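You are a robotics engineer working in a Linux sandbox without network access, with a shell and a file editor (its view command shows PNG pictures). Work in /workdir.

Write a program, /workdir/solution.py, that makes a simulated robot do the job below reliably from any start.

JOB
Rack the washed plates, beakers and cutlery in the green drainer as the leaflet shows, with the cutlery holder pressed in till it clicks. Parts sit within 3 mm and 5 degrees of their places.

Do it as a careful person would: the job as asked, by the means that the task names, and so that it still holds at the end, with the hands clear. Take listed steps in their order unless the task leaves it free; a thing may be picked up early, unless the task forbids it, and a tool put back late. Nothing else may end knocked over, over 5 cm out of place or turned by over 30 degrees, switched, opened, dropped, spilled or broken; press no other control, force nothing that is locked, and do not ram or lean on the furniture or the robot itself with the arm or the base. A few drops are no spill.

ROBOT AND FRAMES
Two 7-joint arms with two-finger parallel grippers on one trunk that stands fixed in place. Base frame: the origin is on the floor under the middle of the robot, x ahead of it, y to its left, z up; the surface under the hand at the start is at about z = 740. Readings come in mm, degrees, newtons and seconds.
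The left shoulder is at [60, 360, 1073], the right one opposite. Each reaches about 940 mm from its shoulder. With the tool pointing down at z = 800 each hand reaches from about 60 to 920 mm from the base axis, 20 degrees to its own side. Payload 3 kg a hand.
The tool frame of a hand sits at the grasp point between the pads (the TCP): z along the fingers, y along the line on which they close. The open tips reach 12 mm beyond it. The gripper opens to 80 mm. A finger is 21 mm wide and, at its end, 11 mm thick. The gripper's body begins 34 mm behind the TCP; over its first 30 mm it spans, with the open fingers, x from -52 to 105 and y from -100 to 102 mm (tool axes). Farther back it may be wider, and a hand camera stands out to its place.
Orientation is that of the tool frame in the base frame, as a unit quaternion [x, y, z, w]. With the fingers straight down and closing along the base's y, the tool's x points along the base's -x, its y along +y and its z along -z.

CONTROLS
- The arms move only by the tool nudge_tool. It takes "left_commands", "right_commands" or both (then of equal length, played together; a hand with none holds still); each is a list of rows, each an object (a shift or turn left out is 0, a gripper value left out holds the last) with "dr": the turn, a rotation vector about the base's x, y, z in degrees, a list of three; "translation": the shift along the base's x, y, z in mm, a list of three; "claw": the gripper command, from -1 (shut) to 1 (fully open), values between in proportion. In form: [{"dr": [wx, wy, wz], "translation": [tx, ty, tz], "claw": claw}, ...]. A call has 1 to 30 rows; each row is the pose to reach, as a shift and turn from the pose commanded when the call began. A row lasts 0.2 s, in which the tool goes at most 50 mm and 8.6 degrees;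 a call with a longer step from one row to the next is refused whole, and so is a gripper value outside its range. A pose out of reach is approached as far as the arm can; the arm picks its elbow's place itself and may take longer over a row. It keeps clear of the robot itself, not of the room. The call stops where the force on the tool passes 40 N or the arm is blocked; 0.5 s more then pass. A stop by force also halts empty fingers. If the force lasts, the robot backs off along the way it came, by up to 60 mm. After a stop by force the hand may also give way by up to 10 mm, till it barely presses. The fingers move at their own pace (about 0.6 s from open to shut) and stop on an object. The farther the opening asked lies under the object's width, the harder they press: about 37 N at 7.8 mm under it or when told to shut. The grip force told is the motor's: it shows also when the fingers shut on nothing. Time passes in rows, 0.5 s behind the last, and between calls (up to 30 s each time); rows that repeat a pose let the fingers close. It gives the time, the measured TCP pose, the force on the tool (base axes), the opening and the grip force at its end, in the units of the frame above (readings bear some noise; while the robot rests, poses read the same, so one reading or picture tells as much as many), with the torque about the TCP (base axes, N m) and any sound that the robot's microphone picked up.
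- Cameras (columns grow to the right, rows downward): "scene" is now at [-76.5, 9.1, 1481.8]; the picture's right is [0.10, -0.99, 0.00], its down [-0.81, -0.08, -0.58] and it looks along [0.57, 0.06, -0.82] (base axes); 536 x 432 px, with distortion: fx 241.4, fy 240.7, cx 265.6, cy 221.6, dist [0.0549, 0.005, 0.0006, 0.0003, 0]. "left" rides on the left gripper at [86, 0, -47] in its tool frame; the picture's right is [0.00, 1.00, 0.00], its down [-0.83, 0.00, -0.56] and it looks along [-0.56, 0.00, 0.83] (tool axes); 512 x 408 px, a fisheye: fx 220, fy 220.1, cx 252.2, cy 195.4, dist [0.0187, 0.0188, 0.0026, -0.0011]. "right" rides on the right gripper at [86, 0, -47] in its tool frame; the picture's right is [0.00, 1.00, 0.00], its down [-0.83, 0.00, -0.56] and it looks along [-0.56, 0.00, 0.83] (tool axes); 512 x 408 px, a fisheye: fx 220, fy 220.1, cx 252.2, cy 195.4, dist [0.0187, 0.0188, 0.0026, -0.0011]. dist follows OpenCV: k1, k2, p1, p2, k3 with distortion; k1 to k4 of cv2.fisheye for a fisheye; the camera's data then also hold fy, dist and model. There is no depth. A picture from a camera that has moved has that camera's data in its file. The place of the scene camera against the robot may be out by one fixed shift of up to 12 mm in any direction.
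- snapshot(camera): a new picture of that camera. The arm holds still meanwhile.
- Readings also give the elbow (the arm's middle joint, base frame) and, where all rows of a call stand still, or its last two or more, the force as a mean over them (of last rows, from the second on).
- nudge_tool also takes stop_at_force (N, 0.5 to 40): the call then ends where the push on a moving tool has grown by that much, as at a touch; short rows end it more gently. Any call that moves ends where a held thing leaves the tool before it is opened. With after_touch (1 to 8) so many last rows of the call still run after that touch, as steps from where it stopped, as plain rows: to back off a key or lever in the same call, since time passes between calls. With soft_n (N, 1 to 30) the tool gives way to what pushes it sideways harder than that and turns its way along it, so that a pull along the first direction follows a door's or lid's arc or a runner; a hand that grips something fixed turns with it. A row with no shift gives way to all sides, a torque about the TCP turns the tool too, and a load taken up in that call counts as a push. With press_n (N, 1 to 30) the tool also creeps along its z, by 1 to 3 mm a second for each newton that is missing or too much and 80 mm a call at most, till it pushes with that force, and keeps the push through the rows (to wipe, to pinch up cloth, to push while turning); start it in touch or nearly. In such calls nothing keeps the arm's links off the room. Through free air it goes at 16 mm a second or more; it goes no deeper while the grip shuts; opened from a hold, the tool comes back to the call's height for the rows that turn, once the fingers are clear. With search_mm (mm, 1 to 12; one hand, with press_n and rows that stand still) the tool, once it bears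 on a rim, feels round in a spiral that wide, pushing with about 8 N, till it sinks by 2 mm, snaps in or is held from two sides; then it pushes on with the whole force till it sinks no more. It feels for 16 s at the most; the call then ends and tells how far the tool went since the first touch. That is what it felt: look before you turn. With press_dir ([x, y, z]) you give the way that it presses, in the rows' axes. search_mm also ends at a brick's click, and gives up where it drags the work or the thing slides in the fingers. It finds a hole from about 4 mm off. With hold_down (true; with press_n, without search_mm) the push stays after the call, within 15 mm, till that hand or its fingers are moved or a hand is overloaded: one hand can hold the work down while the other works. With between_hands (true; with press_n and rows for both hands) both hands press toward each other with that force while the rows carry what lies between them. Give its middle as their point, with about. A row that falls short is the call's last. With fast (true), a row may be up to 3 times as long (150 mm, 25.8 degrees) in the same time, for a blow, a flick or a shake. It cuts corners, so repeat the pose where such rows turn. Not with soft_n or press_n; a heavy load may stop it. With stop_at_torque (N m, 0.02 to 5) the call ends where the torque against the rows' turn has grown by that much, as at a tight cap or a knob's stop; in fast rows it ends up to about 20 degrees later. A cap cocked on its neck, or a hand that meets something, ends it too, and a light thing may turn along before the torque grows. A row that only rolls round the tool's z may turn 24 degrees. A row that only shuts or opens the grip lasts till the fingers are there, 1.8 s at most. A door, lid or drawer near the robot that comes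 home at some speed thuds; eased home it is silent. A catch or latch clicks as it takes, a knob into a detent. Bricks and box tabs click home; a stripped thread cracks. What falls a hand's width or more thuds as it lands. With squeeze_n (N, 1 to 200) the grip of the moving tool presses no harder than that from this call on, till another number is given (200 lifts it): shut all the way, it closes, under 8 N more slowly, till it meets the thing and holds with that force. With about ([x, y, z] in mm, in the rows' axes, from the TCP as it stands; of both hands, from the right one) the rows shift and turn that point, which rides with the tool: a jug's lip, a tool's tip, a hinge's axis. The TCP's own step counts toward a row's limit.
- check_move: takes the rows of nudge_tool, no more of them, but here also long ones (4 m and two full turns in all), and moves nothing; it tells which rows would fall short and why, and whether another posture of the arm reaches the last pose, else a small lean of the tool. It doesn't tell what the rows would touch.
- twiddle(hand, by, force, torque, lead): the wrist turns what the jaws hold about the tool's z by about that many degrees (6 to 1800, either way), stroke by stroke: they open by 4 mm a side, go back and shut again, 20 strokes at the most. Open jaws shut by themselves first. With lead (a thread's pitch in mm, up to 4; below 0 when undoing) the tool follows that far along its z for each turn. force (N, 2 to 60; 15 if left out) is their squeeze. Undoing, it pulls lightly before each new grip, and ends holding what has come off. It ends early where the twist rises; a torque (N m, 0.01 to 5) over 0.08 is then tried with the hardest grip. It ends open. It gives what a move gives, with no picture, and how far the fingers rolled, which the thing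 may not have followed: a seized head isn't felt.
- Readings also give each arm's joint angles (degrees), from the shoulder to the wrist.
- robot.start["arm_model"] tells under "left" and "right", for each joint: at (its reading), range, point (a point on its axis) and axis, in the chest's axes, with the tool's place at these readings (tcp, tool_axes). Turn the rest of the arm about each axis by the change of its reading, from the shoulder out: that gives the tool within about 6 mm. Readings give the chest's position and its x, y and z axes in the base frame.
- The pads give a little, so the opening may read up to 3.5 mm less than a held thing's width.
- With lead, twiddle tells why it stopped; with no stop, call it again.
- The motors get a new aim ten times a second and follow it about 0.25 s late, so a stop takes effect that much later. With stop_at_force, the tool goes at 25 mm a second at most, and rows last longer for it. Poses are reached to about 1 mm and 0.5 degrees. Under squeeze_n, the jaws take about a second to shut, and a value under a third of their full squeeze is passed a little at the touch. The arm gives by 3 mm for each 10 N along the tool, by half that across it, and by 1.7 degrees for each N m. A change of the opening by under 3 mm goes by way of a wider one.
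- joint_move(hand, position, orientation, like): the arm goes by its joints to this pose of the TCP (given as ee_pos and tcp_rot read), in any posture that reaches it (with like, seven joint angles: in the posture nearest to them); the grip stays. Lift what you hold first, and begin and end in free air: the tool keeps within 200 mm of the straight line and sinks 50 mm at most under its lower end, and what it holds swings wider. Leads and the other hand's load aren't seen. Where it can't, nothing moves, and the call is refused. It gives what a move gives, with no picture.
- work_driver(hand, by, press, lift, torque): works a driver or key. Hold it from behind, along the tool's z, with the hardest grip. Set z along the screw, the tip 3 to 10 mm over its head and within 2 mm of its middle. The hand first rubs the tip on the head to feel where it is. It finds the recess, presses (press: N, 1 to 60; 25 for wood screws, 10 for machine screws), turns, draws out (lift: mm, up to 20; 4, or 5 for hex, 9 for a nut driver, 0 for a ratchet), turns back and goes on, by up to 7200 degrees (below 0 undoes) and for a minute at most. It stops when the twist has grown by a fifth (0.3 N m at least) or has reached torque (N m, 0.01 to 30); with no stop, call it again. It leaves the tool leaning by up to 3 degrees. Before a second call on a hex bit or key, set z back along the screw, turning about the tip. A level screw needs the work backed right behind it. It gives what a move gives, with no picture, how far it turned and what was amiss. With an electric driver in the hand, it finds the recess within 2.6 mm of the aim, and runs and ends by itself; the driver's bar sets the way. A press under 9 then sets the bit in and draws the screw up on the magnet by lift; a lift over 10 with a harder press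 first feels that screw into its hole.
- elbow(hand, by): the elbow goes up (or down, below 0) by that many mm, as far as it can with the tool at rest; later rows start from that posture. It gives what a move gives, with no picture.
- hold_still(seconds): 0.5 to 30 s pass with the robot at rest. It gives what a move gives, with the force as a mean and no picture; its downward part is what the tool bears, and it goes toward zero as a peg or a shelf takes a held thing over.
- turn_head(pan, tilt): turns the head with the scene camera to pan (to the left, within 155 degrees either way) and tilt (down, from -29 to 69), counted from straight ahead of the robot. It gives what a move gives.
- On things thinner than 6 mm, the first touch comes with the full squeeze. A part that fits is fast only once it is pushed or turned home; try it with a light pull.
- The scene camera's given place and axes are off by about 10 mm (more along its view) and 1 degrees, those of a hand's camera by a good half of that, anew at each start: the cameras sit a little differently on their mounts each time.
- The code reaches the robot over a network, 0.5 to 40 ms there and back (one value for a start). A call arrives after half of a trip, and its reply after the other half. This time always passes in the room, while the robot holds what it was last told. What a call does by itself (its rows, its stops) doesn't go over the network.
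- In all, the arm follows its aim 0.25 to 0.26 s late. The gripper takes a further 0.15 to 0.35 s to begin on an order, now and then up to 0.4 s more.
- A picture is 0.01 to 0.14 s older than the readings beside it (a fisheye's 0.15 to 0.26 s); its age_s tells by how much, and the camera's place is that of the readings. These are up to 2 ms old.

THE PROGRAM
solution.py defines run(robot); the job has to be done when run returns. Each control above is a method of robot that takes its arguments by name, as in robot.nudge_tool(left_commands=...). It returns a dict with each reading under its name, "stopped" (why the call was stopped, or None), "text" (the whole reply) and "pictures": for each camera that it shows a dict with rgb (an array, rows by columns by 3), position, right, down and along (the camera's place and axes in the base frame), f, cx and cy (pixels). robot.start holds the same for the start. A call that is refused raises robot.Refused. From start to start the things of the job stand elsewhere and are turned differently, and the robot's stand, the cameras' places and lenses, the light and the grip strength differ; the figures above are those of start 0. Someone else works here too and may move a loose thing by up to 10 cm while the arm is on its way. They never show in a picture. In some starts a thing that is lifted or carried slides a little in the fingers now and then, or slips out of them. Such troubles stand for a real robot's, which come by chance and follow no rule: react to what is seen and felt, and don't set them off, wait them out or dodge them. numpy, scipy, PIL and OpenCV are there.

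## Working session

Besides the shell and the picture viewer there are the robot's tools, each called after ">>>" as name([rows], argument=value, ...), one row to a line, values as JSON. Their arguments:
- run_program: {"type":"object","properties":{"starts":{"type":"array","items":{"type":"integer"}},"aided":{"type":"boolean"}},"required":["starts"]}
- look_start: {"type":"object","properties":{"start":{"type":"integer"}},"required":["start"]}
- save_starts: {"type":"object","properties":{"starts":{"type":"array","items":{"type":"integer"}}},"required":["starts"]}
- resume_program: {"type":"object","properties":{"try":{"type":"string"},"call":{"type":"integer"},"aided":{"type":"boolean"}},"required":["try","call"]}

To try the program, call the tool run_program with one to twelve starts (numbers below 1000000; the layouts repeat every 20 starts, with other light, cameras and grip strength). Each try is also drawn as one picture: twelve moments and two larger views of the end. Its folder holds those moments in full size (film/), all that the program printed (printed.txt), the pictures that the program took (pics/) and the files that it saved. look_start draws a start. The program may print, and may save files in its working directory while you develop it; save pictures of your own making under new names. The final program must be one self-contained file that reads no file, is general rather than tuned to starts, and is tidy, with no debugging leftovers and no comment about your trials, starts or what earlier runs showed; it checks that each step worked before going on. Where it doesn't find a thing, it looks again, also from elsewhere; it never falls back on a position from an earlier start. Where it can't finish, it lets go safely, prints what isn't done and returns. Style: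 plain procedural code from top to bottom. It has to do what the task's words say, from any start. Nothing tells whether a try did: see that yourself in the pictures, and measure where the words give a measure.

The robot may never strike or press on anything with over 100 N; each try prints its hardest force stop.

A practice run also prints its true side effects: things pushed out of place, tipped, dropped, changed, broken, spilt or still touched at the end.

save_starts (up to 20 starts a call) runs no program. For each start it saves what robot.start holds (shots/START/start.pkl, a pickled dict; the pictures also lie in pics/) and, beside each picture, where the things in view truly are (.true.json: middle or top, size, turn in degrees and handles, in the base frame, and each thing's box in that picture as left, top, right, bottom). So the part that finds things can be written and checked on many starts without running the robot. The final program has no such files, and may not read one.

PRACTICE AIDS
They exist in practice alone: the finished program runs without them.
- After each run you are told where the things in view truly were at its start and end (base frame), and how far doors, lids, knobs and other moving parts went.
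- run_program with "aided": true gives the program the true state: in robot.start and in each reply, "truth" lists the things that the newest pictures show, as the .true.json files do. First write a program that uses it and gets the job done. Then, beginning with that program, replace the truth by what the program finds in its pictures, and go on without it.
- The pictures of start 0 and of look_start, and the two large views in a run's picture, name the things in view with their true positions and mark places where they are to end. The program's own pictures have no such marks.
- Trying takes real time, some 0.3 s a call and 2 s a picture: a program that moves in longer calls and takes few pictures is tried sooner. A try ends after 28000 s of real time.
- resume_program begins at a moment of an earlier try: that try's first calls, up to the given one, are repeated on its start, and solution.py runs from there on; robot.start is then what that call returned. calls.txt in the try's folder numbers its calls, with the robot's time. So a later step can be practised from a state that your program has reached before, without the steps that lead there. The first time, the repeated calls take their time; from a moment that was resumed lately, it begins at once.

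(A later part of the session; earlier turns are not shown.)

```bash
cd /workdir && ls && wc -l src/*.py && cat build.sh && cat src/a_base.py src/b_shapes.py
```

```text
build.sh
dev
pics
runs
shots
solution.py
src
start0
   73 src/a_base.py
  151 src/b_shapes.py
  187 src/c_motion.py
  190 src/d_camera.py
  131 src/e_drainer.py
  131 src/f_parts.py
   55 src/g_cutlery.py
  102 src/h_find.py
  199 src/i_plan.py
  200 src/j_skills.py
 1419 total
#!/bin/bash
cd /workdir; cat src/*.py "$@" > solution.py
"""Racks the plates, beakers and cutlery in the green drainer, as its leaflet shows.

Lengths are in mm, angles in degrees. A pose is a 4 x 4 matrix in the base frame.
A step that goes wrong raises RuntimeError; the part is then found afresh and tried again.
"""
import cv2
import numpy as np
from scipy.fft import fft2, ifft2
from scipy.linalg import inv
from scipy.ndimage import gaussian_filter1d, map_coordinates
from scipy.optimize import least_squares
from scipy.spatial import ConvexHull
from scipy.spatial.transform import Rotation

STATE = {}  # the robot, its latest readings and what is known of the scene


# ---------------------------------------------------------------- poses

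X, Y, Z = np.eye(3)


def unit(v):
    return v / (np.linalg.norm(v, axis=-1, keepdims=True) + 1e-12)


def shift(*v):
    T = np.eye(4)
    T[:3, 3] = np.hstack(v)
    return T


def turn(axis, degrees=1.0):
    T = np.eye(4)
    T[:3, :3] = Rotation.from_rotvec(np.multiply(axis, degrees), degrees=True).as_matrix()
    return T


def frame(origin, z, x):
    """The pose at origin with that z axis and its x axis as near to x as can be."""
    z = unit(z)
    y = unit(np.cross(z, x))
    T = shift(origin)
    T[:3, :3] = np.column_stack([np.cross(y, z), y, z])
    return T


def apply(T, points):
    return np.asarray(points) @ T[:3, :3].T + T[:3, 3]


def moved(T, step):
    """T shifted by step[:3] and turned about its own origin by step[3:], in base axes."""
    return shift(T[:3, 3] + step[:3]) @ turn(step[3:]) @ shift(-T[:3, 3]) @ T


def difference(A, B):
    """The step that takes pose A to pose B."""
    spin = Rotation.from_matrix(B[:3, :3] @ A[:3, :3].T).as_rotvec(degrees=True)
    return np.r_[B[:3, 3] - A[:3, 3], spin]


def angle(a, b):
    return np.degrees(np.arccos(np.clip(unit(a) @ unit(b), -1, 1)))


def bearing(v):
    return np.degrees(np.arctan2(v[1], v[0]))


def near_to(degrees, middle):
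    return middle + (degrees - middle + 180) % 360 - 180


# ---------------------------------------------------------------- shapes

def line(a, b, spacing=5):
    count = int(np.ceil(np.linalg.norm(np.subtract(b, a)) / spacing)) + 1
    return np.linspace(a, b, count)


def ring(radius, height, count):
    a = np.arange(count) * 2 * np.pi / count
    return np.column_stack([radius * np.cos(a), radius * np.sin(a), np.full(count, height)])


def lathe(profile, count):
    """Points on the surface that a (radius, height) profile sweeps round the z axis."""
    section = np.vstack([line(a, b, 7) for a, b in zip(profile, profile[1:])])
    return np.vstack([ring(r, z, count) for r, z in np.unique(section, axis=0)])


def sheet(a, b, c, spacing=8):
    """Points on the parallelogram with corner a and its neighbours b and c."""
    return (line(a, b, spacing)[:, None] + line(a, c, spacing) - a).reshape(-1, 3)


def cutlery_outline(length, bowl_length, bowl_width):
    """The closed outline of a piece whose handle rises along z from the origin."""
    a = np.linspace(0.2, 2 * np.pi - 0.2, 41)
    bowl = np.column_stack([bowl_width / 2 * np.sin(a), 0 * a,
                            length - bowl_length / 2 * (1 + np.cos(a))])
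    side = line([4.2, 0, 0], [3.3, 0, length - bowl_length - 4], 4)
    return np.vstack([side, bowl, side[::-1] * [-1, 1, 1], [[0, 0, 0]]])


def cutlery_shape(length, bowl_length, bowl_width, depth):
    """The hollow of the bowl faces +y."""
    dome = lathe([(1, 0), (0.92, 0.39), (0.71, 0.71), (0.38, 0.92), (0, 1)], 16)[:, [0, 2, 1]]
    dome = dome * [bowl_width / 2, -depth, bowl_length / 2] + [0, 0, length - bowl_length / 2]
    return np.vstack([cutlery_outline(length, bowl_length, bowl_width), dome])


def holder_pieces():
    cup = lathe([(11, -31.5), (16.7, 36.8), (16, 37.5)], 32)
    base = np.vstack([sheet([-64, -17, z], [64, -17, z], [-64, 17, z]) for z in (-37.5, -32)])
    web = np.vstack([sheet([-44, y, -32], [44, y, -32], [-44, y, 17.5]) for y in (-1.5, 1.5)])
    return [cup + x * X for x in CUPS] + [base, web]


def hull(points):
    return points[ConvexHull(points).vertices]


def drainer_shape():
    corners = [(-120, -165, 38), (120, -165, 38), (120, 165, 38), (-120, 165, 38)]
    rim = [sheet(a, b, np.multiply(a, [1, 1, 0])) for a, b in zip(corners, corners[1:] + corners)]
    floor = sheet([-120, -165, 20], [120, -165, 20], [-120, 165, 20], 12)
    dividers = [sheet([-72, y, 20], [72, y, 20], [-72, y, 88]) for y in DIVIDERS]
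    pegs = [lathe([(24, 20), (6, 80)], 12) + [x, PEG_ROW, 0] for x in (-73, 0, 73)]
    rests = [line([-92, -225, 7], [5, -225, 7]), line([-157, -226, 19], [-113, -226, 19])]
    return np.vstack(rim + [floor] + dividers + pegs + rests)


def leaflet_shape():
    """A leaning card and its prop; the origin is the middle of the card's foot."""
    return np.vstack([sheet([x, -214, 0], [x, 214, 0], [134, -214, 265], 9) for x in (0, 193)])


# The drainer's frame lies under its middle, on the board, with the plate slots toward +y.
DIVIDERS = 151.7 - 34.4 * np.arange(5)
PEG_ROW, SOCKET_ROW, FLOOR, BOARD_THICKNESS = -50, -132, 20, 10
CUPS = (44.5, 0, -44.5)

# Plates have z toward the hollow, beakers toward the closed end, the holder toward the mouths.
CUTLERY = {"spoon": (149, 45.5, 31, 9), "ladle": (184, 46.5, 46.5, 20)}
PIECES = {
    "plate": [lathe([(0, -13), (42, -13), (56, 6)], 64), lathe([(56, 6), (75, 10.5), (75, 12.5)], 64)],
    "beaker": [lathe([(29, -41), (29, -39), (23.4, 39.5), (22, 41), (0, 41)], 40)],
    "holder": holder_pieces(),
    "spoon": [cutlery_shape(*CUTLERY["spoon"])],
    "ladle": [cutlery_shape(*CUTLERY["ladle"])],
    "drainer": [drainer_shape()],
    "leaflet": [leaflet_shape()],
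}
SHAPES = {kind: np.vstack(pieces) for kind, pieces in PIECES.items()}
HULLS = {kind: [hull(piece) for piece in pieces] for kind, pieces in PIECES.items()}

# The leaflet's steps in their order: each part's kind, colour and place in the drainer's frame.
PARTS = {
    "first lime plate": ("plate", "lime", shift(0, 135.7, 96) @ turn(X, 88.5)),
    "blue plate": ("plate", "blue", shift(0, 101.3, 96) @ turn(X, 88.5)),
    "second lime plate": ("plate", "lime", shift(0, 66.9, 96) @ turn(X, 88.5)),
    "pink plate": ("plate", "pink", shift(0, 32.5, 96) @ turn(X, 88.5)),
    "yellow beaker": ("beaker", "yellow", shift(73, PEG_ROW, FLOOR + 41)),
    "purple beaker": ("beaker", "purple", shift(0, PEG_ROW, FLOOR + 41)),
    "orange beaker": ("beaker", "orange", shift(-73, PEG_ROW, FLOOR + 41)),
    "cutlery holder": ("holder", "teal", shift(0, SOCKET_ROW, FLOOR + 37.5)),
    "far spoon": ("spoon", None, shift(CUPS[0], SOCKET_ROW - 1, FLOOR + 6) @ turn(X, 8)),
    "near spoon": ("spoon", None, shift(CUPS[2], SOCKET_ROW - 1, FLOOR + 6) @ turn(X, 8)),
    "ladle": ("ladle", None, shift(CUPS[1], SOCKET_ROW - 1, FLOOR + 6) @ turn(X, 8)),
}

DOWN = turn(Y, 180)
CAMERA_MOUNT = frame([86, 0, -47], np.array([-0.562, 0, 0.827]), Y)


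def hand_boxes(opening):
    """The hand as boxes in the tool frame, each a pose and half sizes; the fingers come first."""
    boxes = [(shift(0, side * (opening / 2 + y), z), half) for side in (-1, 1)
             for y, z, half in [(6.5, 2.5, (10.5, 6.5, 9.5)), (13, -13.5, (10.5, 9, 6.5)),
                                (19, -27, (10.5, 9, 7))]]
    return boxes + [(shift(0, 0, -72), (29, 104, 40)), (shift(-41, 0, -62), (12, 21, 21)),
                    (CAMERA_MOUNT @ shift(0, 4, -20), (16, 15, 15)),
                    (shift(55, 0, -83), (26, 6, 15)), (shift(0, 0, -135), (16, 100, 23)),
                    (shift(0, 0, -186), (44, 44, 74))]


def box_points(boxes):
    """The corners of the boxes, and the middles of their edges and faces."""
    cube = np.mgrid[-1:2, -1:2, -1:2].reshape(3, -1).T
    return np.vstack([apply(T, cube * half) for T, half in boxes])


def box_distance(boxes, points):
    """How far each point lies outside the boxes; below zero inside."""
    gaps = np.array([np.abs(apply(inv(T), points)) - half for T, half in boxes])
    return (np.linalg.norm(np.maximum(gaps, 0), axis=2) + np.minimum(gaps.max(2), 0)).min(0)


def ground(points):
    """The height of the board or of the table under each point."""
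    local = apply(inv(STATE["drainer"]), points)
    on_board = (np.abs(local[..., 0]) < 180) & (np.abs(local[..., 1] - 65) < 485)
    return STATE["drainer"][2, 3] - BOARD_THICKNESS * ~on_board


def obstacles(without=None):
    """Points on everything that is known to stand on the table."""
    return np.vstack([apply(T, SHAPES[kind]) for name, (kind, T) in STATE["things"].items()
                      if name != without])


def clearance(tool, boxes, points):
    """The least gap from the boxes, with the tool at that pose, to the points; 30 at the most."""
    corners = apply(tool, box_points(boxes))
    close = np.all((points > corners.min(0) - 30) & (points < corners.max(0) + 30), axis=1)
    return box_distance(boxes, apply(inv(tool), points[close])).min(initial=30)


def height_over_ground(tool, boxes):
    corners = apply(tool, box_points(boxes))
    return (corners[:, 2] - ground(corners)).min()
```

```bash
cd /workdir && cat src/c_motion.py src/d_camera.py
```

```text
# ---------------------------------------------------------------- motion

SIDE = {"left": 1, "right": -1}
OTHER = {"left": "right", "right": "left"}


def call(control, **arguments):
    """Runs a control of the robot and keeps its readings."""
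    robot = STATE["robot"]
    try:
        reply = getattr(robot, control)(**arguments)
    except robot.Refused as refusal:
        raise RuntimeError(f"{control} was refused: {refusal}")
    STATE["readings"].update(reply)
    return reply


def reading(hand, name):
    return np.array(STATE["readings"][f"{hand}_{name}"], float)


def tool_pose(hand):
    T = shift(reading(hand, "ee_pos"))
    T[:3, :3] = Rotation.from_quat(reading(hand, "tcp_rot")).as_matrix()
    return T


def shoulder(hand):
    return np.array(STATE["readings"]["chest position"]) + [60, 360 * SIDE[hand], 0]


def posture(hand, T):
    """With the elbow up: the wrist's place from the shoulder, its bend and the hand's roll."""
    z = T[:3, 2]
    flange = T[:3, 3] - 207 * z - shoulder(hand)
    forearm = flange * [1, 1, 0]
    for _ in range(6):
        outward = unit(forearm - z * (forearm @ z))
        wrist = flange - 88 * outward
        span = np.linalg.norm(wrist)
        sag = np.arccos(np.clip((span ** 2 + 393 ** 2 - 327 ** 2) / (2 * span * 393), -1, 1))
        slope = np.arcsin(wrist[2] / span) - sag - np.radians(12.1)
        forearm = np.cos(slope) * unit(wrist * [1, 1, 0]) + np.sin(slope) * Z
    roll = np.degrees(np.arctan2(np.cross(outward, T[:3, 0]) @ z, -outward @ T[:3, 0]))
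    return wrist, angle(forearm, z), near_to(roll, -45 * SIDE[hand])


def comfort(hand, T):
    """How far a tool pose is from the arm's limits, roughly in mm; below zero out of reach."""
    wrist, bend, roll = posture(hand, T)
    span = np.linalg.norm(wrist)
    return min(712 - span, span - 215, wrist[0] - 60, 3 * (140 - bend), 3 * bend,
               3 * (156 - abs(roll + 45 * SIDE[hand])))


def to_key(hand, T):
    """A pose as radius and bearing round the shoulder, height, lean and unwound yaw."""
    offset = T[:3, 3] - shoulder(hand)
    lean = unit(np.cross(-Z, T[:3, 2])) * angle(-Z, T[:3, 2])
    wrist, _, roll = posture(hand, T)
    yaw = near_to(bearing((turn(-lean) @ T @ DOWN)[:3, 0]), roll + bearing(wrist))
    return np.r_[np.hypot(*offset[:2]), bearing(offset), T[2, 3], lean[:2], yaw]


def from_key(hand, key):
    place = apply(turn(Z, key[1]), [key[0], 0, key[2]]) + shoulder(hand) * [1, 1, 0]
    return shift(place) @ turn([key[3], key[4], 0]) @ turn(Z, key[5]) @ DOWN


def swing(hand, start, goal, count=12):
    """Poses from start to goal along an arc round the shoulder."""
    keys = np.linspace(to_key(hand, start), to_key(hand, goal), count)
    return [from_key(hand, key) for key in keys]


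def keep_out(hand, T):
    """The pose, pushed outward if it would bring the wrist too close to the shoulder."""
    for _ in range(3):
        wrist = posture(hand, T)[0]
        lack = np.sqrt(max(222 ** 2 - wrist[2] ** 2, 150 ** 2)) - np.hypot(*wrist[:2])
        T = shift(max(lack, 0) * unit(wrist * [1, 1, 0])) @ T
    return T


def send(hand, rows, **options):
    """One call of nudge_tool. Tells whether it ended at a touch that was asked for."""
    reply = call("nudge_tool", **{hand + "_commands": rows}, **options)
    why = reply["stopped"] or ""
    if "left the tool" in why:
        STATE["held"][hand] = None
    if why and "as much as was asked" not in why:
        raise RuntimeError(why)
    if "out of reach" in reply["text"]:
        raise RuntimeError(f"the {hand} hand fell short of its pose")
    return bool(why)


def follow(hand, way, step=40, opening=None, rest=1, **options):
    """Moves through the poses, easing in and out. Tells whether a touch ended the move."""
    way = [tool_pose(hand)] + list(way)
    legs = np.array([difference(a, b) for a, b in zip(way, way[1:])])
    rows_for = np.maximum(np.linalg.norm(legs[:, :3], axis=1) / step,
                          np.linalg.norm(legs[:, 3:], axis=1) / min(7, step / 3)) + 1e-6
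    marks = np.r_[0, np.cumsum(rows_for)]
    count = int(np.ceil(marks[-1])) + (marks[-1] > 1)
    pace = np.minimum(np.minimum(np.arange(count) + 1, count - np.arange(count)), 2)
    progress = np.interp(np.cumsum(pace) / pace.sum() * marks[-1], marks, np.arange(len(way)))
    leg = np.minimum(progress.astype(int), len(legs) - 1)
    poses = [moved(way[i], legs[i] * (p - i)) for i, p in zip(leg, progress)] + [way[-1]] * rest
    claw = {} if opening is None else {"claw": opening / 40 - 1}
    for part in np.array_split(np.arange(len(poses)), np.ceil(len(poses) / 30)):
        steps = [difference(tool_pose(hand), poses[i]).tolist() for i in part]
        if send(hand, [{"translation": s[:3], "dr": s[3:], **claw} for s in steps], **options):
            return True
    return False


def settle(hand, goal):
    """Takes out what a move has left over."""
    for _ in range(4):
        error = difference(tool_pose(hand), goal)
        if np.linalg.norm(error[:3]) < 0.8 and np.linalg.norm(error[3:]) < 0.4:
            return
        follow(hand, [goal])


def set_opening(hand, opening, **options):
    send(hand, [{"claw": min(opening / 40 - 1, 1.0)}], **options)
    return float(reading(hand, "grip_width"))


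def headroom(hand, poses):
    """For each pose, the gap down to what stands or may stand under the hand and its load."""
    body = box_points(hand_boxes(80))
    load = STATE["held"][hand]
    if load:
        body = np.vstack([body, apply(load["pose"], SHAPES[PARTS[load["name"]][0]])])
    heights = np.full((200, 240), STATE["drainer"][2, 3] + 85, np.float32)

    def cells(points):
        return tuple(np.clip(points[:, :2] / 10 + [50, 120], 0, [199, 239]).astype(int).T)

    points = obstacles()
    np.maximum.at(heights, cells(points), points[:, 2])
    heights = cv2.dilate(heights, cv2.getStructuringElement(cv2.MORPH_ELLIPSE, (7, 7)))
    swept = [apply(T, body) for T in poses]
    return np.array([(p[:, 2] - heights[cells(p)]).min() for p in swept])


def travel(hand, goal, opening=None):
    """Goes up, across over everything that stands in the way, and down to the goal."""
    if np.linalg.norm(difference(goal, rest_pose(hand))) > 1:
        park(OTHER[hand])
    start = tool_pose(hand)
    across = [keep_out(hand, T) for T in swing(hand, start, goal, 25)]
    needed = np.array([T[2, 3] for T in across]) + np.maximum(25 - headroom(hand, across), 0)
    heights = np.minimum(np.maximum.accumulate(needed), np.maximum.accumulate(needed[::-1])[::-1])
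    across = [shift(0, 0, z - T[2, 3]) @ T for z, T in zip(heights, across)]
    way = swing(hand, start, across[0], 5)[1:] + across + swing(hand, across[-1], goal, 5)[:-1]
    follow(hand, [keep_out(hand, T) for T in way] + [goal], opening=opening, rest=2)
    raise_elbow(hand)


def raise_elbow(hand):
    """Brings back the upright posture that the choice of poses counts on."""
    if abs(reading(hand, "joint angles")[2]) > 40:
        call("elbow", hand=hand, by=300)


def rest_pose(hand):
    return from_key(hand, [400, 40 * SIDE[hand], 1080, 0, 0, 0])


def park(hand):
    """Takes the hand up to its own side, out of the other arm's way."""
    if np.linalg.norm(difference(tool_pose(hand), rest_pose(hand))) > 20:
        travel(hand, rest_pose(hand))


def is_free(hand, tool, opening, points, margin):
    """Whether the hand can take that pose, clear of the points and the ground."""
    boxes = hand_boxes(opening)
    return (comfort(hand, tool) > 0 and height_over_ground(tool, boxes[:6]) > 0.5
            and height_over_ground(tool, boxes[6:]) > min(margin, 5)
            and clearance(tool, boxes, points) > margin)


# ---------------------------------------------------------------- cameras

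# Hue (lowest, highest) and least saturation, with the board taken as grey.
COLOURS = {"orange": (5, 36, 0.4), "yellow": (38, 62, 0.4), "lime": (54, 95, 0.3),
           "green": (125, 163, 0.4), "teal": (165, 187, 0.33), "blue": (190, 222, 0.42),
           "purple": (252, 300, 0.3), "pink": (315, 368, 0.1)}


def snap(camera):
    """A new picture, with the tool's pose and the opening for a hand's camera."""
    view = dict(call("snapshot", camera=camera)["pictures"][camera], camera=camera)
    if camera in SIDE:
        view.update(tool=tool_pose(camera), opening=float(reading(camera, "grip_width")))
    return view


def camera_pose(view):
    if view["camera"] in SIDE:
        return view["tool"] @ STATE["mounts"][view["camera"]]
    return frame(view["position"], np.array(view["along"]), view["right"])


def lens(view, slope):
    """How much the lens stretches at that angle (fisheye) or tangent off its axis."""
    k, s = view["dist"], slope ** 2
    if view["model"] == "fisheye":
        return 1 + s * (k[0] + s * (k[1] + s * (k[2] + s * k[3])))
    return 1 + s * (k[0] + s * k[1])


def project(view, points, camera=None):
    q = apply(inv(camera_pose(view) if camera is None else camera), points)
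    off = np.hypot(q[..., 0], q[..., 1]) + 1e-9
    slope = np.arctan2(off, q[..., 2])
    if view["model"] != "fisheye":
        slope = np.tan(np.minimum(slope, 1.5))
    scale = slope * lens(view, slope) / off
    return q[..., :2] * scale[..., None] * [view["f"], view["fy"]] + [view["cx"], view["cy"]]


def rays(view, pixels):
    q = (np.asarray(pixels, float) - [view["cx"], view["cy"]]) / [view["f"], view["fy"]]
    slope = off = np.linalg.norm(q, axis=-1, keepdims=True) + 1e-9
    for _ in range(8):
        slope = off / lens(view, slope)
    if view["model"] != "fisheye":
        slope = np.arctan(slope)
    local = np.concatenate([q / off * np.sin(slope), np.cos(slope)], axis=-1)
    return local @ camera_pose(view)[:3, :3].T


def on_level(view, pixels, height):
    """Where the rays through the pixels meet a level plane."""
    eye, d = camera_pose(view)[:3, 3], rays(view, pixels)
    return eye + d * (height - eye[2]) / np.minimum(d[..., 2:], -1e-3)


def sample(image, pixels):
    if image.ndim == 3:
        return np.stack([sample(image[..., i], pixels) for i in range(3)], axis=-1)
    return map_coordinates(image, [pixels[..., 1], pixels[..., 0]], order=1, output=float)


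def cover(view, shapes, margin):
    """The pixels that the convex shapes cover, with a margin in pixels."""
    mask = np.zeros(view["rgb"].shape[:2], np.uint8)
    for points in shapes:
        pixels = np.clip(project(view, points), -2000, 2000).astype(np.int32)
        cv2.fillConvexPoly(mask, cv2.convexHull(pixels), 1)
    return cv2.dilate(mask, np.ones((2 * margin + 1,) * 2, np.uint8)) > 0


def in_sight(view, pixels):
    """Which pixels show the scene, and not the lens's rim or the camera's own hand."""
    free = np.all((pixels > 3) & (pixels < np.array(view["rgb"].shape[1::-1]) - 4), axis=-1)
    if view["camera"] in SIDE:
        free &= np.linalg.norm(pixels - [view["cx"], view["cy"]], axis=-1) < 240
        eye, d = camera_pose(view)[:3, 3], rays(view, pixels)
        for box, half in hand_boxes(view["opening"])[:7]:
            into = inv(view["tool"] @ box)
            walls = np.array([-1, 1])[:, None, None] * np.add(half, 2.5) - apply(into, eye)
            hits = walls / (d @ into[:3, :3].T + 1e-12)
            free &= hits.min(0).max(-1) > hits.max(0).min(-1)
    return free


def colour_mask(view, colour):
    if "hsv" not in view:
        balanced = view["rgb"] * STATE["gains"].get(view["camera"], np.ones(3)) / 255
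        smooth = cv2.GaussianBlur(balanced.astype(np.float32), (0, 0), 0.7)
        view["hsv"] = cv2.cvtColor(smooth, cv2.COLOR_RGB2HSV)
    hue, saturation, value = view["hsv"].transpose(2, 0, 1)
    low, high, least = COLOURS[colour]
    mask = ((hue - low) % 360 < high - low) & (saturation > least) & (value > 0.035)
    return cv2.morphologyEx(mask.astype(np.uint8), cv2.MORPH_OPEN, np.ones((3, 3), np.uint8)) > 0


def balance_white(view):
    """Sets the camera's colour gains so that the board round the drainer is grey."""
    board = sheet([-165, -400, 0], [165, -400, 0], [-165, 500, 0])
    board = board[np.any(np.abs(board[:, :2]) > [145, 200], axis=1)]
    pixels = project(view, apply(STATE["drainer"], board))
    pixels = pixels[in_sight(view, pixels)].astype(int)
    colours = view["rgb"][pixels[:, 1], pixels[:, 0]].astype(float)
    colours = colours[(colours.max(1) < 245) & (colours.min(1) > 0.7 * colours.max(1))]
    if len(colours) > 20:
        grey = np.median(colours / colours.mean(1, keepdims=True), axis=0)
        STATE["gains"][view["camera"]] = grey.mean() / grey
        view.pop("hsv", None)


def top_view(view, image, middle, size, scale):
    """The image laid out on the level plane through middle; rows run along x, columns along y."""
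    steps = (np.arange(int(size / scale)) + 0.5) * scale - size / 2
    points = middle + steps[:, None, None] * X + steps[None, :, None] * Y
    return sample(image, project(view, points)), points


def viewpoint(hand, target, heading, dip, distance):
    """The tool pose whose camera looks at the target, toward a heading and dip below level."""
    T = turn(Z, heading) @ turn(Y, dip - 55.8) @ DOWN
    return shift(target - apply(T @ STATE["mounts"][hand], distance * Z)) @ T


def look(hand, target, heading, dip=65, distance=230):
    """A picture of the target from the nearest viewpoint that is free and in reach."""
    points = obstacles()
    changes = sorted(((a, b, c) for a in range(-180, 180, 20) for b in (0, -15, 15, -30)
                      for c in (0, 50, 100)), key=lambda v: abs(v[0]) + 2 * abs(v[1]) + v[2])
    for a, b, c in changes:
        T = viewpoint(hand, target, heading + a, dip + b, distance + c)
        if comfort(hand, T) > 15 and is_free(hand, T, 80, points, 25):
            travel(hand, T)
            return snap(hand)
    raise RuntimeError(f"the {hand} camera cannot be brought to the place")


def find_edges(view, image, pixels, across, reach, strength):
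    """Searches from each pixel along its normal for the strongest edge within reach.

    strength turns the image's profiles into scores. Gives the pixels found and their scores,
    which are zero where there is no edge in sight.
    """
    offsets = np.arange(-reach - 3, reach + 3.1, 0.25)
    probes = pixels[:, None] + across[:, None] * offsets[:, None]
    along = across[:, None, ::-1] * [1, -1]
    scores = strength(sum(sample(image, probes + k * along) for k in (-1, 0, 1)) / 3)[:, 12:-12]
    best = np.clip(scores.argmax(1), 1, scores.shape[1] - 2)
    a, b, c = (scores[np.arange(len(pixels)), best + k] for k in (-1, 0, 1))
    peak = offsets[best + 12] + np.clip((a - c) / (a - 2 * b + c - 1e-9), -1, 1) / 8
    found = pixels + across * peak[:, None]
    return found, b * (b >= np.maximum(a, c)) * in_sight(view, found)


def project_edges(view, points, tangents):
    """The pixels of points on model edges, and the edges' normals in the picture."""
    pixels = project(view, points)
    return pixels, unit(project(view, points + tangents) - pixels)[..., ::-1] * [-1, 1]


def step_down(profiles):
    return -4 * gaussian_filter1d(profiles, 3, axis=1, order=1)


def ridge(profiles):
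    return -16 * gaussian_filter1d(profiles, 6, axis=1, order=2)



def colour_step(profiles):
    """The change from the colour at each profile's start toward that at its end."""
    way = unit(profiles[:, -12:-4].mean(1) - profiles[:, 4:12].mean(1))
    return -step_down((profiles * way[:, None]).sum(2))


def best_matches(image, grid, points, weights, yaws, doubled=False):
    """For each yaw, the score and pose at which a pattern of weighted points fits a top view best.

    With doubled, image and weights are complex and stand for edges, by twice their angle.
    """
    scale, spectrum, found = grid[1, 0, 0] - grid[0, 0, 0], fft2(image), []
    for yaw in yaws:
        pattern = np.zeros(image.shape, complex)
        cells = np.round(apply(turn(Z, yaw), points)[:, :2] / scale).astype(int)
        np.add.at(pattern, tuple(cells.T), weights * np.exp(2j * np.radians(yaw) * doubled))
        scores = ifft2(spectrum * fft2(pattern).conj()).real
        best = np.unravel_index(scores.argmax(), scores.shape)
        found.append((scores[best], shift(grid[best]) @ turn(Z, yaw)))
    return sorted(found, key=lambda match: -match[0])
```

```bash
cd /workdir && cat src/h_find.py src/i_plan.py
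```

```text
# ---------------------------------------------------------------- finding a part

def middle_of(kind, T):
    return apply(T, CUTLERY[kind][0] / 2 * Z) if kind in CUTLERY else T[:3, 3]


def remember(name, T):
    STATE["things"][name] = (PARTS[name][0], T)
    STATE["last seen"][name] = middle_of(PARTS[name][0], T)


def twins(name):
    """The poses of the other known parts that look like this one."""
    return [T for other, (_, T) in STATE["things"].items()
            if other != name and PARTS.get(other, ())[:2] == PARTS[name][:2]]


def refit(name, T, views, resting=True):
    """Fits a part to the views, from a pose close by; gives its pose and the worst view's share."""
    kind = PARTS[name][0]
    if kind in CUTLERY:
        return fit_cutlery(kind, T, views)
    T, shares = fit_shape(kind, T, outlines_of(name, views, T[:3, 3], 20), resting)
    return T, shares.min()


def candidates(name, view):
    """Places at which the view may show a coloured part, its known twin left out."""
    eye = camera_pose(view)[:3, 3]
    return [place for place in sightings(view, PARTS[name][1]) if all(
        np.linalg.norm(np.cross(unit(place - eye), T[:3, 3] - eye)) > 50 for T in twins(name))]


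def recognise(name, view, near):
    """The part's pose if the view shows it close to a place, else None."""
    kind = PARTS[name][0]
    if kind in CUTLERY:
        others = [apply(T, cutlery_edges(k)[0]) for other, (k, T) in STATE["things"].items()
                  if k in CUTLERY and other != name]
        score, T = spot_cutlery(view, kind, near, 432, others)[0]
        return T if score > 0.42 else None
    for place in sorted(candidates(name, view), key=lambda p: np.linalg.norm(p - near))[:2]:
        if np.linalg.norm(place - near) < 220:
            T, share = fit_part(name, [view], place)
            if share > 0.5 and abs(sinkage(kind, T)[0] + 40) < 50:
                return T
    return None


def note_neighbours(view, near, without=None):
    """Brings the poses of the loose coloured parts round a place up to date."""
    for name, (kind, colour, _) in PARTS.items():
        if not colour or name == without or name in STATE["racked"]:
            continue
        if name in STATE["things"]:
            old = STATE["things"][name][1]
            if np.linalg.norm(old[:2, 3] - near[:2]) > 330:
                continue
            T, share = refit(name, old, [view])
            if share > 0.5 and np.linalg.norm(T[:3, 3] - old[:3, 3]) < 8:
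                continue
        T = recognise(name, view, near)
        if T is not None:
            remember(name, T)


def nearer_hand(place):
    return "left" if place[1] > 100 else "right"


def places_to_look(name):
    """Where the part was seen last, where the head sees it, and then all over the table."""
    if name in STATE["last seen"]:
        yield STATE["last seen"][name]
    if PARTS[name][1]:
        for hand in SIDE:
            park(hand)
        yield from candidates(name, snap("scene"))[:2]
    sweep = [(-60, -290), (0, -60), (110, -290), (0, -470), (210, -430), (220, -130), (0, 130),
             (0, 330), (0, 520), (200, 420)]
    for x, y in sweep[::-1] if PARTS[name][0] == "plate" else sweep:
        yield apply(STATE["drainer"], [x, y, 20])


def find(name):
    """Looks at the part from close by and notes it and its neighbours. Gives the view."""
    kind = PARTS[name][0]
    STATE["things"].pop(name, None)
    for place in places_to_look(name):
        hand = nearer_hand(place)
        for _ in range(3):
            view = look(hand, place, bearing(place - shoulder(hand)), 85 if kind in CUTLERY else 75)
            T = recognise(name, view, place)
            if T is None:
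                break
            remember(name, T)
            if np.linalg.norm(middle_of(kind, T)[:2] - place[:2]) < 90:
                note_neighbours(view, middle_of(kind, T), name)
                return view
            place = middle_of(kind, T)
    raise RuntimeError("it was not found")

# ---------------------------------------------------------------- choosing a grasp and a place

# A plate that is pinched by its wall hangs in the tool frame like this.
HANGING_PLATE = frame([0, -15, 60.5], np.array([0, -0.934, -0.358]), X)
HALF_TURN = turn(Z, 180)


def grasp(cost, tool, opening, width, release, squeeze=200, hanging=None):
    """A way to hold a part: the tool in the part's frame, and the part in the tool's afterward."""
    return {"cost": cost, "tool": tool, "opening": opening, "width": width, "release": release,
            "squeeze": squeeze, "pivots": hanging is not None,
            "pose": inv(tool) if hanging is None else hanging}


def plate_grasps(T):
    """A flat plate is pinched across its wall and swings upright; a steep one as it stands."""
    for spin in range(0, 360, 15):
        for flip, cost in ((np.eye(4), 0), (HALF_TURN, 15)):
            if T[2, 2] > 0.6:
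                for lean in (0, 12):
                    tool = shift(0, 37, -9.3) @ turn(X, -lean) @ DOWN @ shift(0, 22, -12)
                    yield grasp(cost + abs(lean - PLATE_LEAN), turn(Z, spin) @ tool @ flip, 44, 31, 22, 15,
                                flip @ HANGING_PLATE)
            elif T[2, 2] > -0.8:
                yield grasp(cost, turn(Z, spin) @ inv(HANGING_PLATE) @ flip, 26, 5, 22)


def beaker_grasps(T):
    """Over the closed end; or else across the side, the tool at an angle to the axis."""
    for spin in range(0, 360, 15):
        for height in (27, 33):
            yield grasp(2 * (height - 27), turn(Z, spin) @ shift(0, 0, height) @ DOWN, 70, 47, 56)
        for slant in (30, 45, 60, 75, 90, 110, 130, 150):
            for height in (24, 12, 0, -14, -28):
                for side in (1, -1):
                    tool = turn(Z, spin) @ shift(0, 0, height) @ turn(Y, side * slant) @ DOWN
                    yield grasp(40 + abs(slant - 55) / 3 + abs(height - 14) / 2, tool, 74,
                                52 - height / 7, 68)


def holder_grasps(T):
    """Round the middle cup; a holder on its side is taken with a finger in each end cup."""
    for spin in (0, 180):
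        for flip in (np.eye(4), HALF_TURN):
            if T[2, 2] > 0.7:
                yield grasp(0, turn(Z, spin) @ shift(0, 0, 29) @ DOWN @ flip, 56, 31, 42)
            for slant in (41, 45, 50):
                tool = turn(Z, spin + 90) @ shift(0, 0, 37.5 - SCOOP) @ turn(Y, slant) @ DOWN
                yield grasp(slant, tool @ shift(-10.5, 0, -12) @ flip, 76, 64, 76, 12)


def cutlery_grasps(kind, T):
    """At the neck, leaning toward the bowl, to stand it up; or straight down, to shift it."""
    length, bowl = CUTLERY[kind][:2]
    up = np.sign(T[2, 1]) * Y
    for slant, cost in ((28, 0), (24, 8), (32, 10), (20, 16), (0, 40)):
        toward = -np.cos(np.radians(slant)) * up - np.sin(np.radians(slant)) * Z
        for along in (length - bowl - 14, 60)[:1 + (slant == 0)]:
            for side in (Z, -Z)[:1 + (slant == 0)]:
                tool = frame(along * Z, toward, side)
                gap = height_over_ground(T @ tool, hand_boxes(24)[:2])
                yield grasp(cost + (along == 60) * 5, shift(max(1.5 - gap, 0) * up) @ tool, 24, 7, 24, CUTLERY_SQUEEZE)


def grasps_of(kind, T):
    if kind in CUTLERY:
        return cutlery_grasps(kind, T)
    return {"plate": plate_grasps, "beaker": beaker_grasps, "holder": holder_grasps}[kind](T)


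def backed(tool, distance):
    return tool @ shift(0, 0, -distance)


def hover_pose(hand, tool):
    return keep_out(hand, backed(tool, 60))


def can_take(hand, name, T, way, margin):
    tool, points = T @ way["tool"], obstacles(name)
    own = apply(T, SHAPES[PARTS[name][0]])
    return (all(is_free(hand, pose, way["opening"], points, margin)
                for pose in (tool, keep_out(hand, backed(tool, 30)), hover_pose(hand, tool)))
            and clearance(tool, hand_boxes(way["opening"])[6:], own) > 3)


def rack_places(name, hold):
    """The part's place in the drainer, in each turn that the leaflet leaves free, best first."""
    kind, _, place = PARTS[name]
    place = STATE["drainer"] @ place
    if kind in CUTLERY:
        return [shift(0, 0, drop) @ place for drop in range(1, 20, 3)]
    if kind == "holder" and hold["pose"][2, 2] > -0.9:
        return []
    poses = [place @ turn(Z, spin) for spin in range(0, 360, 180 if kind == "holder" else 5)]
    if kind == "holder":
        return poses
    askew = [abs((T @ inv(hold["pose"]))[1, 0 if kind == "plate" else 1]) for T in poses]
    if kind == "plate":
        return [min((T for T in poses if (T @ inv(hold["pose"]))[2, 2] < 0),
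                    key=lambda T: abs((T @ inv(hold["pose"]))[2, 0]))]
    return [poses[i] for i in np.argsort(askew)[:18]]


def free_spots(name, near, radius):
    """Level places on the board or table with nothing within the radius, nearest first."""
    D, points = STATE["drainer"], obstacles(name)[::2, :2]
    spots = apply(D, sheet([-130, -500, 0], [270, -500, 0], [-130, 520, 0], 25))
    spots[:, 2] = ground(spots)
    spots = spots[np.argsort(np.linalg.norm(spots[:, :2] - near[:2], axis=1))]
    return [spot for spot in spots[:260] if np.ptp(ground(spot + ring(radius, 0, 12))) < 1
            and np.linalg.norm(points - spot[:2], axis=1).min() > radius + 12]


def resting(kind, T, spot):
    """The pose T moved so that the part stands on the ground at the spot."""
    T = shift(spot - middle_of(kind, T)) @ T
    return shift(0, 0, sinkage(kind, T)[0]) @ T


def upright_places(name, hold, near):
    """Where a beaker or the holder can be stood up for a better grasp."""
    kind = PARTS[name][0]
    if kind not in ("beaker", "holder"):
        return
    lowest = apply(inv(hold["pose"]), box_points(hand_boxes(80)))[:, 2].min()
    if lowest > SHAPES[kind][:, 2].min() - BOARD_THICKNESS + 3:
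        for spot in free_spots(name, near, 36 if kind == "beaker" else 66)[:40]:
            poses = [resting(kind, turn(Z, yaw), spot) for yaw in range(0, 360, 30)]
            yield from sorted(poses, key=lambda T: -max(
                comfort(hand, T @ inv(hold["pose"])) for hand in SIDE))[:6]


def lying_places(name, hold, near):
    """Where a part can be laid down, turned the way from which it is best taken again."""
    kind = PARTS[name][0]
    if kind in CUTLERY:
        hollow_up = hold["pose"][2, 1] < 0
        T = turn(X, 90) @ turn(Z, 0 if hollow_up else 180)
        for x, y in ((-15, -290), (-43, -290), (15, -290), (45, -290), (75, -290), (105, -290)):
            place = resting(kind, T, apply(STATE["drainer"], [x, y, 0]))
            others = np.vstack([apply(pose, SHAPES[k]) for other, (k, pose) in STATE["things"].items()
                                if other not in (name, "drainer")])
            if clearance(place, [(shift(0, 0, 100), (26, 30, 100))], others) > 6:
                yield place
    elif kind == "beaker":
        tool = inv(hold["pose"])
        T = inv(frame(np.zeros(3), -tool[:3, 2] * [1, 1, 0], Z))
        for spot in free_spots(name, near, 52)[:40]:
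            toward = bearing(shoulder(nearer_hand(spot)) - spot)
            for yaw in (0, 30, -30, 60, -60):
                yield resting(kind, turn(Z, toward + yaw) @ turn(Y, 4) @ T, spot)


def choose_place(hand, name, hold, places, margin):
    """The first of the places to which that hand can bring the part."""
    points = obstacles(name)
    for place in places:
        tool = place @ inv(hold["pose"])
        if (is_free(hand, tool, hold["release"], points, margin)
                and all(is_free(hand, keep_out(hand, pose), hold["release"], points, margin)
                        for pose in (backed(tool, 40), shift(0, 0, 70) @ tool))):
            return place
    return None


def choose_grasp(name):
    """The hand and grasp that bring the part to its place, or else a step nearer to it."""
    kind, T = STATE["things"][name]
    if kind in ("plate", "beaker") and abs(T[2, 2]) < 0.9:
        T = frame(T[:3, 3], T[:3, 2], Z)
        remember(name, T)
    options = []
    for way in grasps_of(kind, T):
        tool = T @ way["tool"]
        if tool[2, 2] < -0.55 and abs(tool[2, 1]) < 0.5:
            for hand in SIDE:
                ease = comfort(hand, tool)
                if ease > 0:
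                    turning = abs(to_key(hand, tool)[5] - to_key(hand, tool_pose(hand))[5])
                    options.append((way["cost"] + max(60 - ease, 0) / 2 + turning / 15
                                    + 60 * abs(tool[2, 1]) * (kind == "beaker")
                                    + 30 * (hand != nearer_hand(T[:3, 3])), hand, way))
    options.sort(key=lambda option: option[0])
    for places in (lambda way: rack_places(name, way),
                   lambda way: upright_places(name, way, T[:3, 3]),
                   lambda way: lying_places(name, way, T[:3, 3])):
        for margin in (8, 2.5):
            for _, hand, way in options[:60]:
                if (can_take(hand, name, T, way, margin)
                        and choose_place(hand, name, way, places(way), 2.5) is not None):
                    return hand, way
    raise RuntimeError("there is no way to take it")


PLATE_LEAN = 0
SCOOP = 6
CUTLERY_SQUEEZE = 15
```

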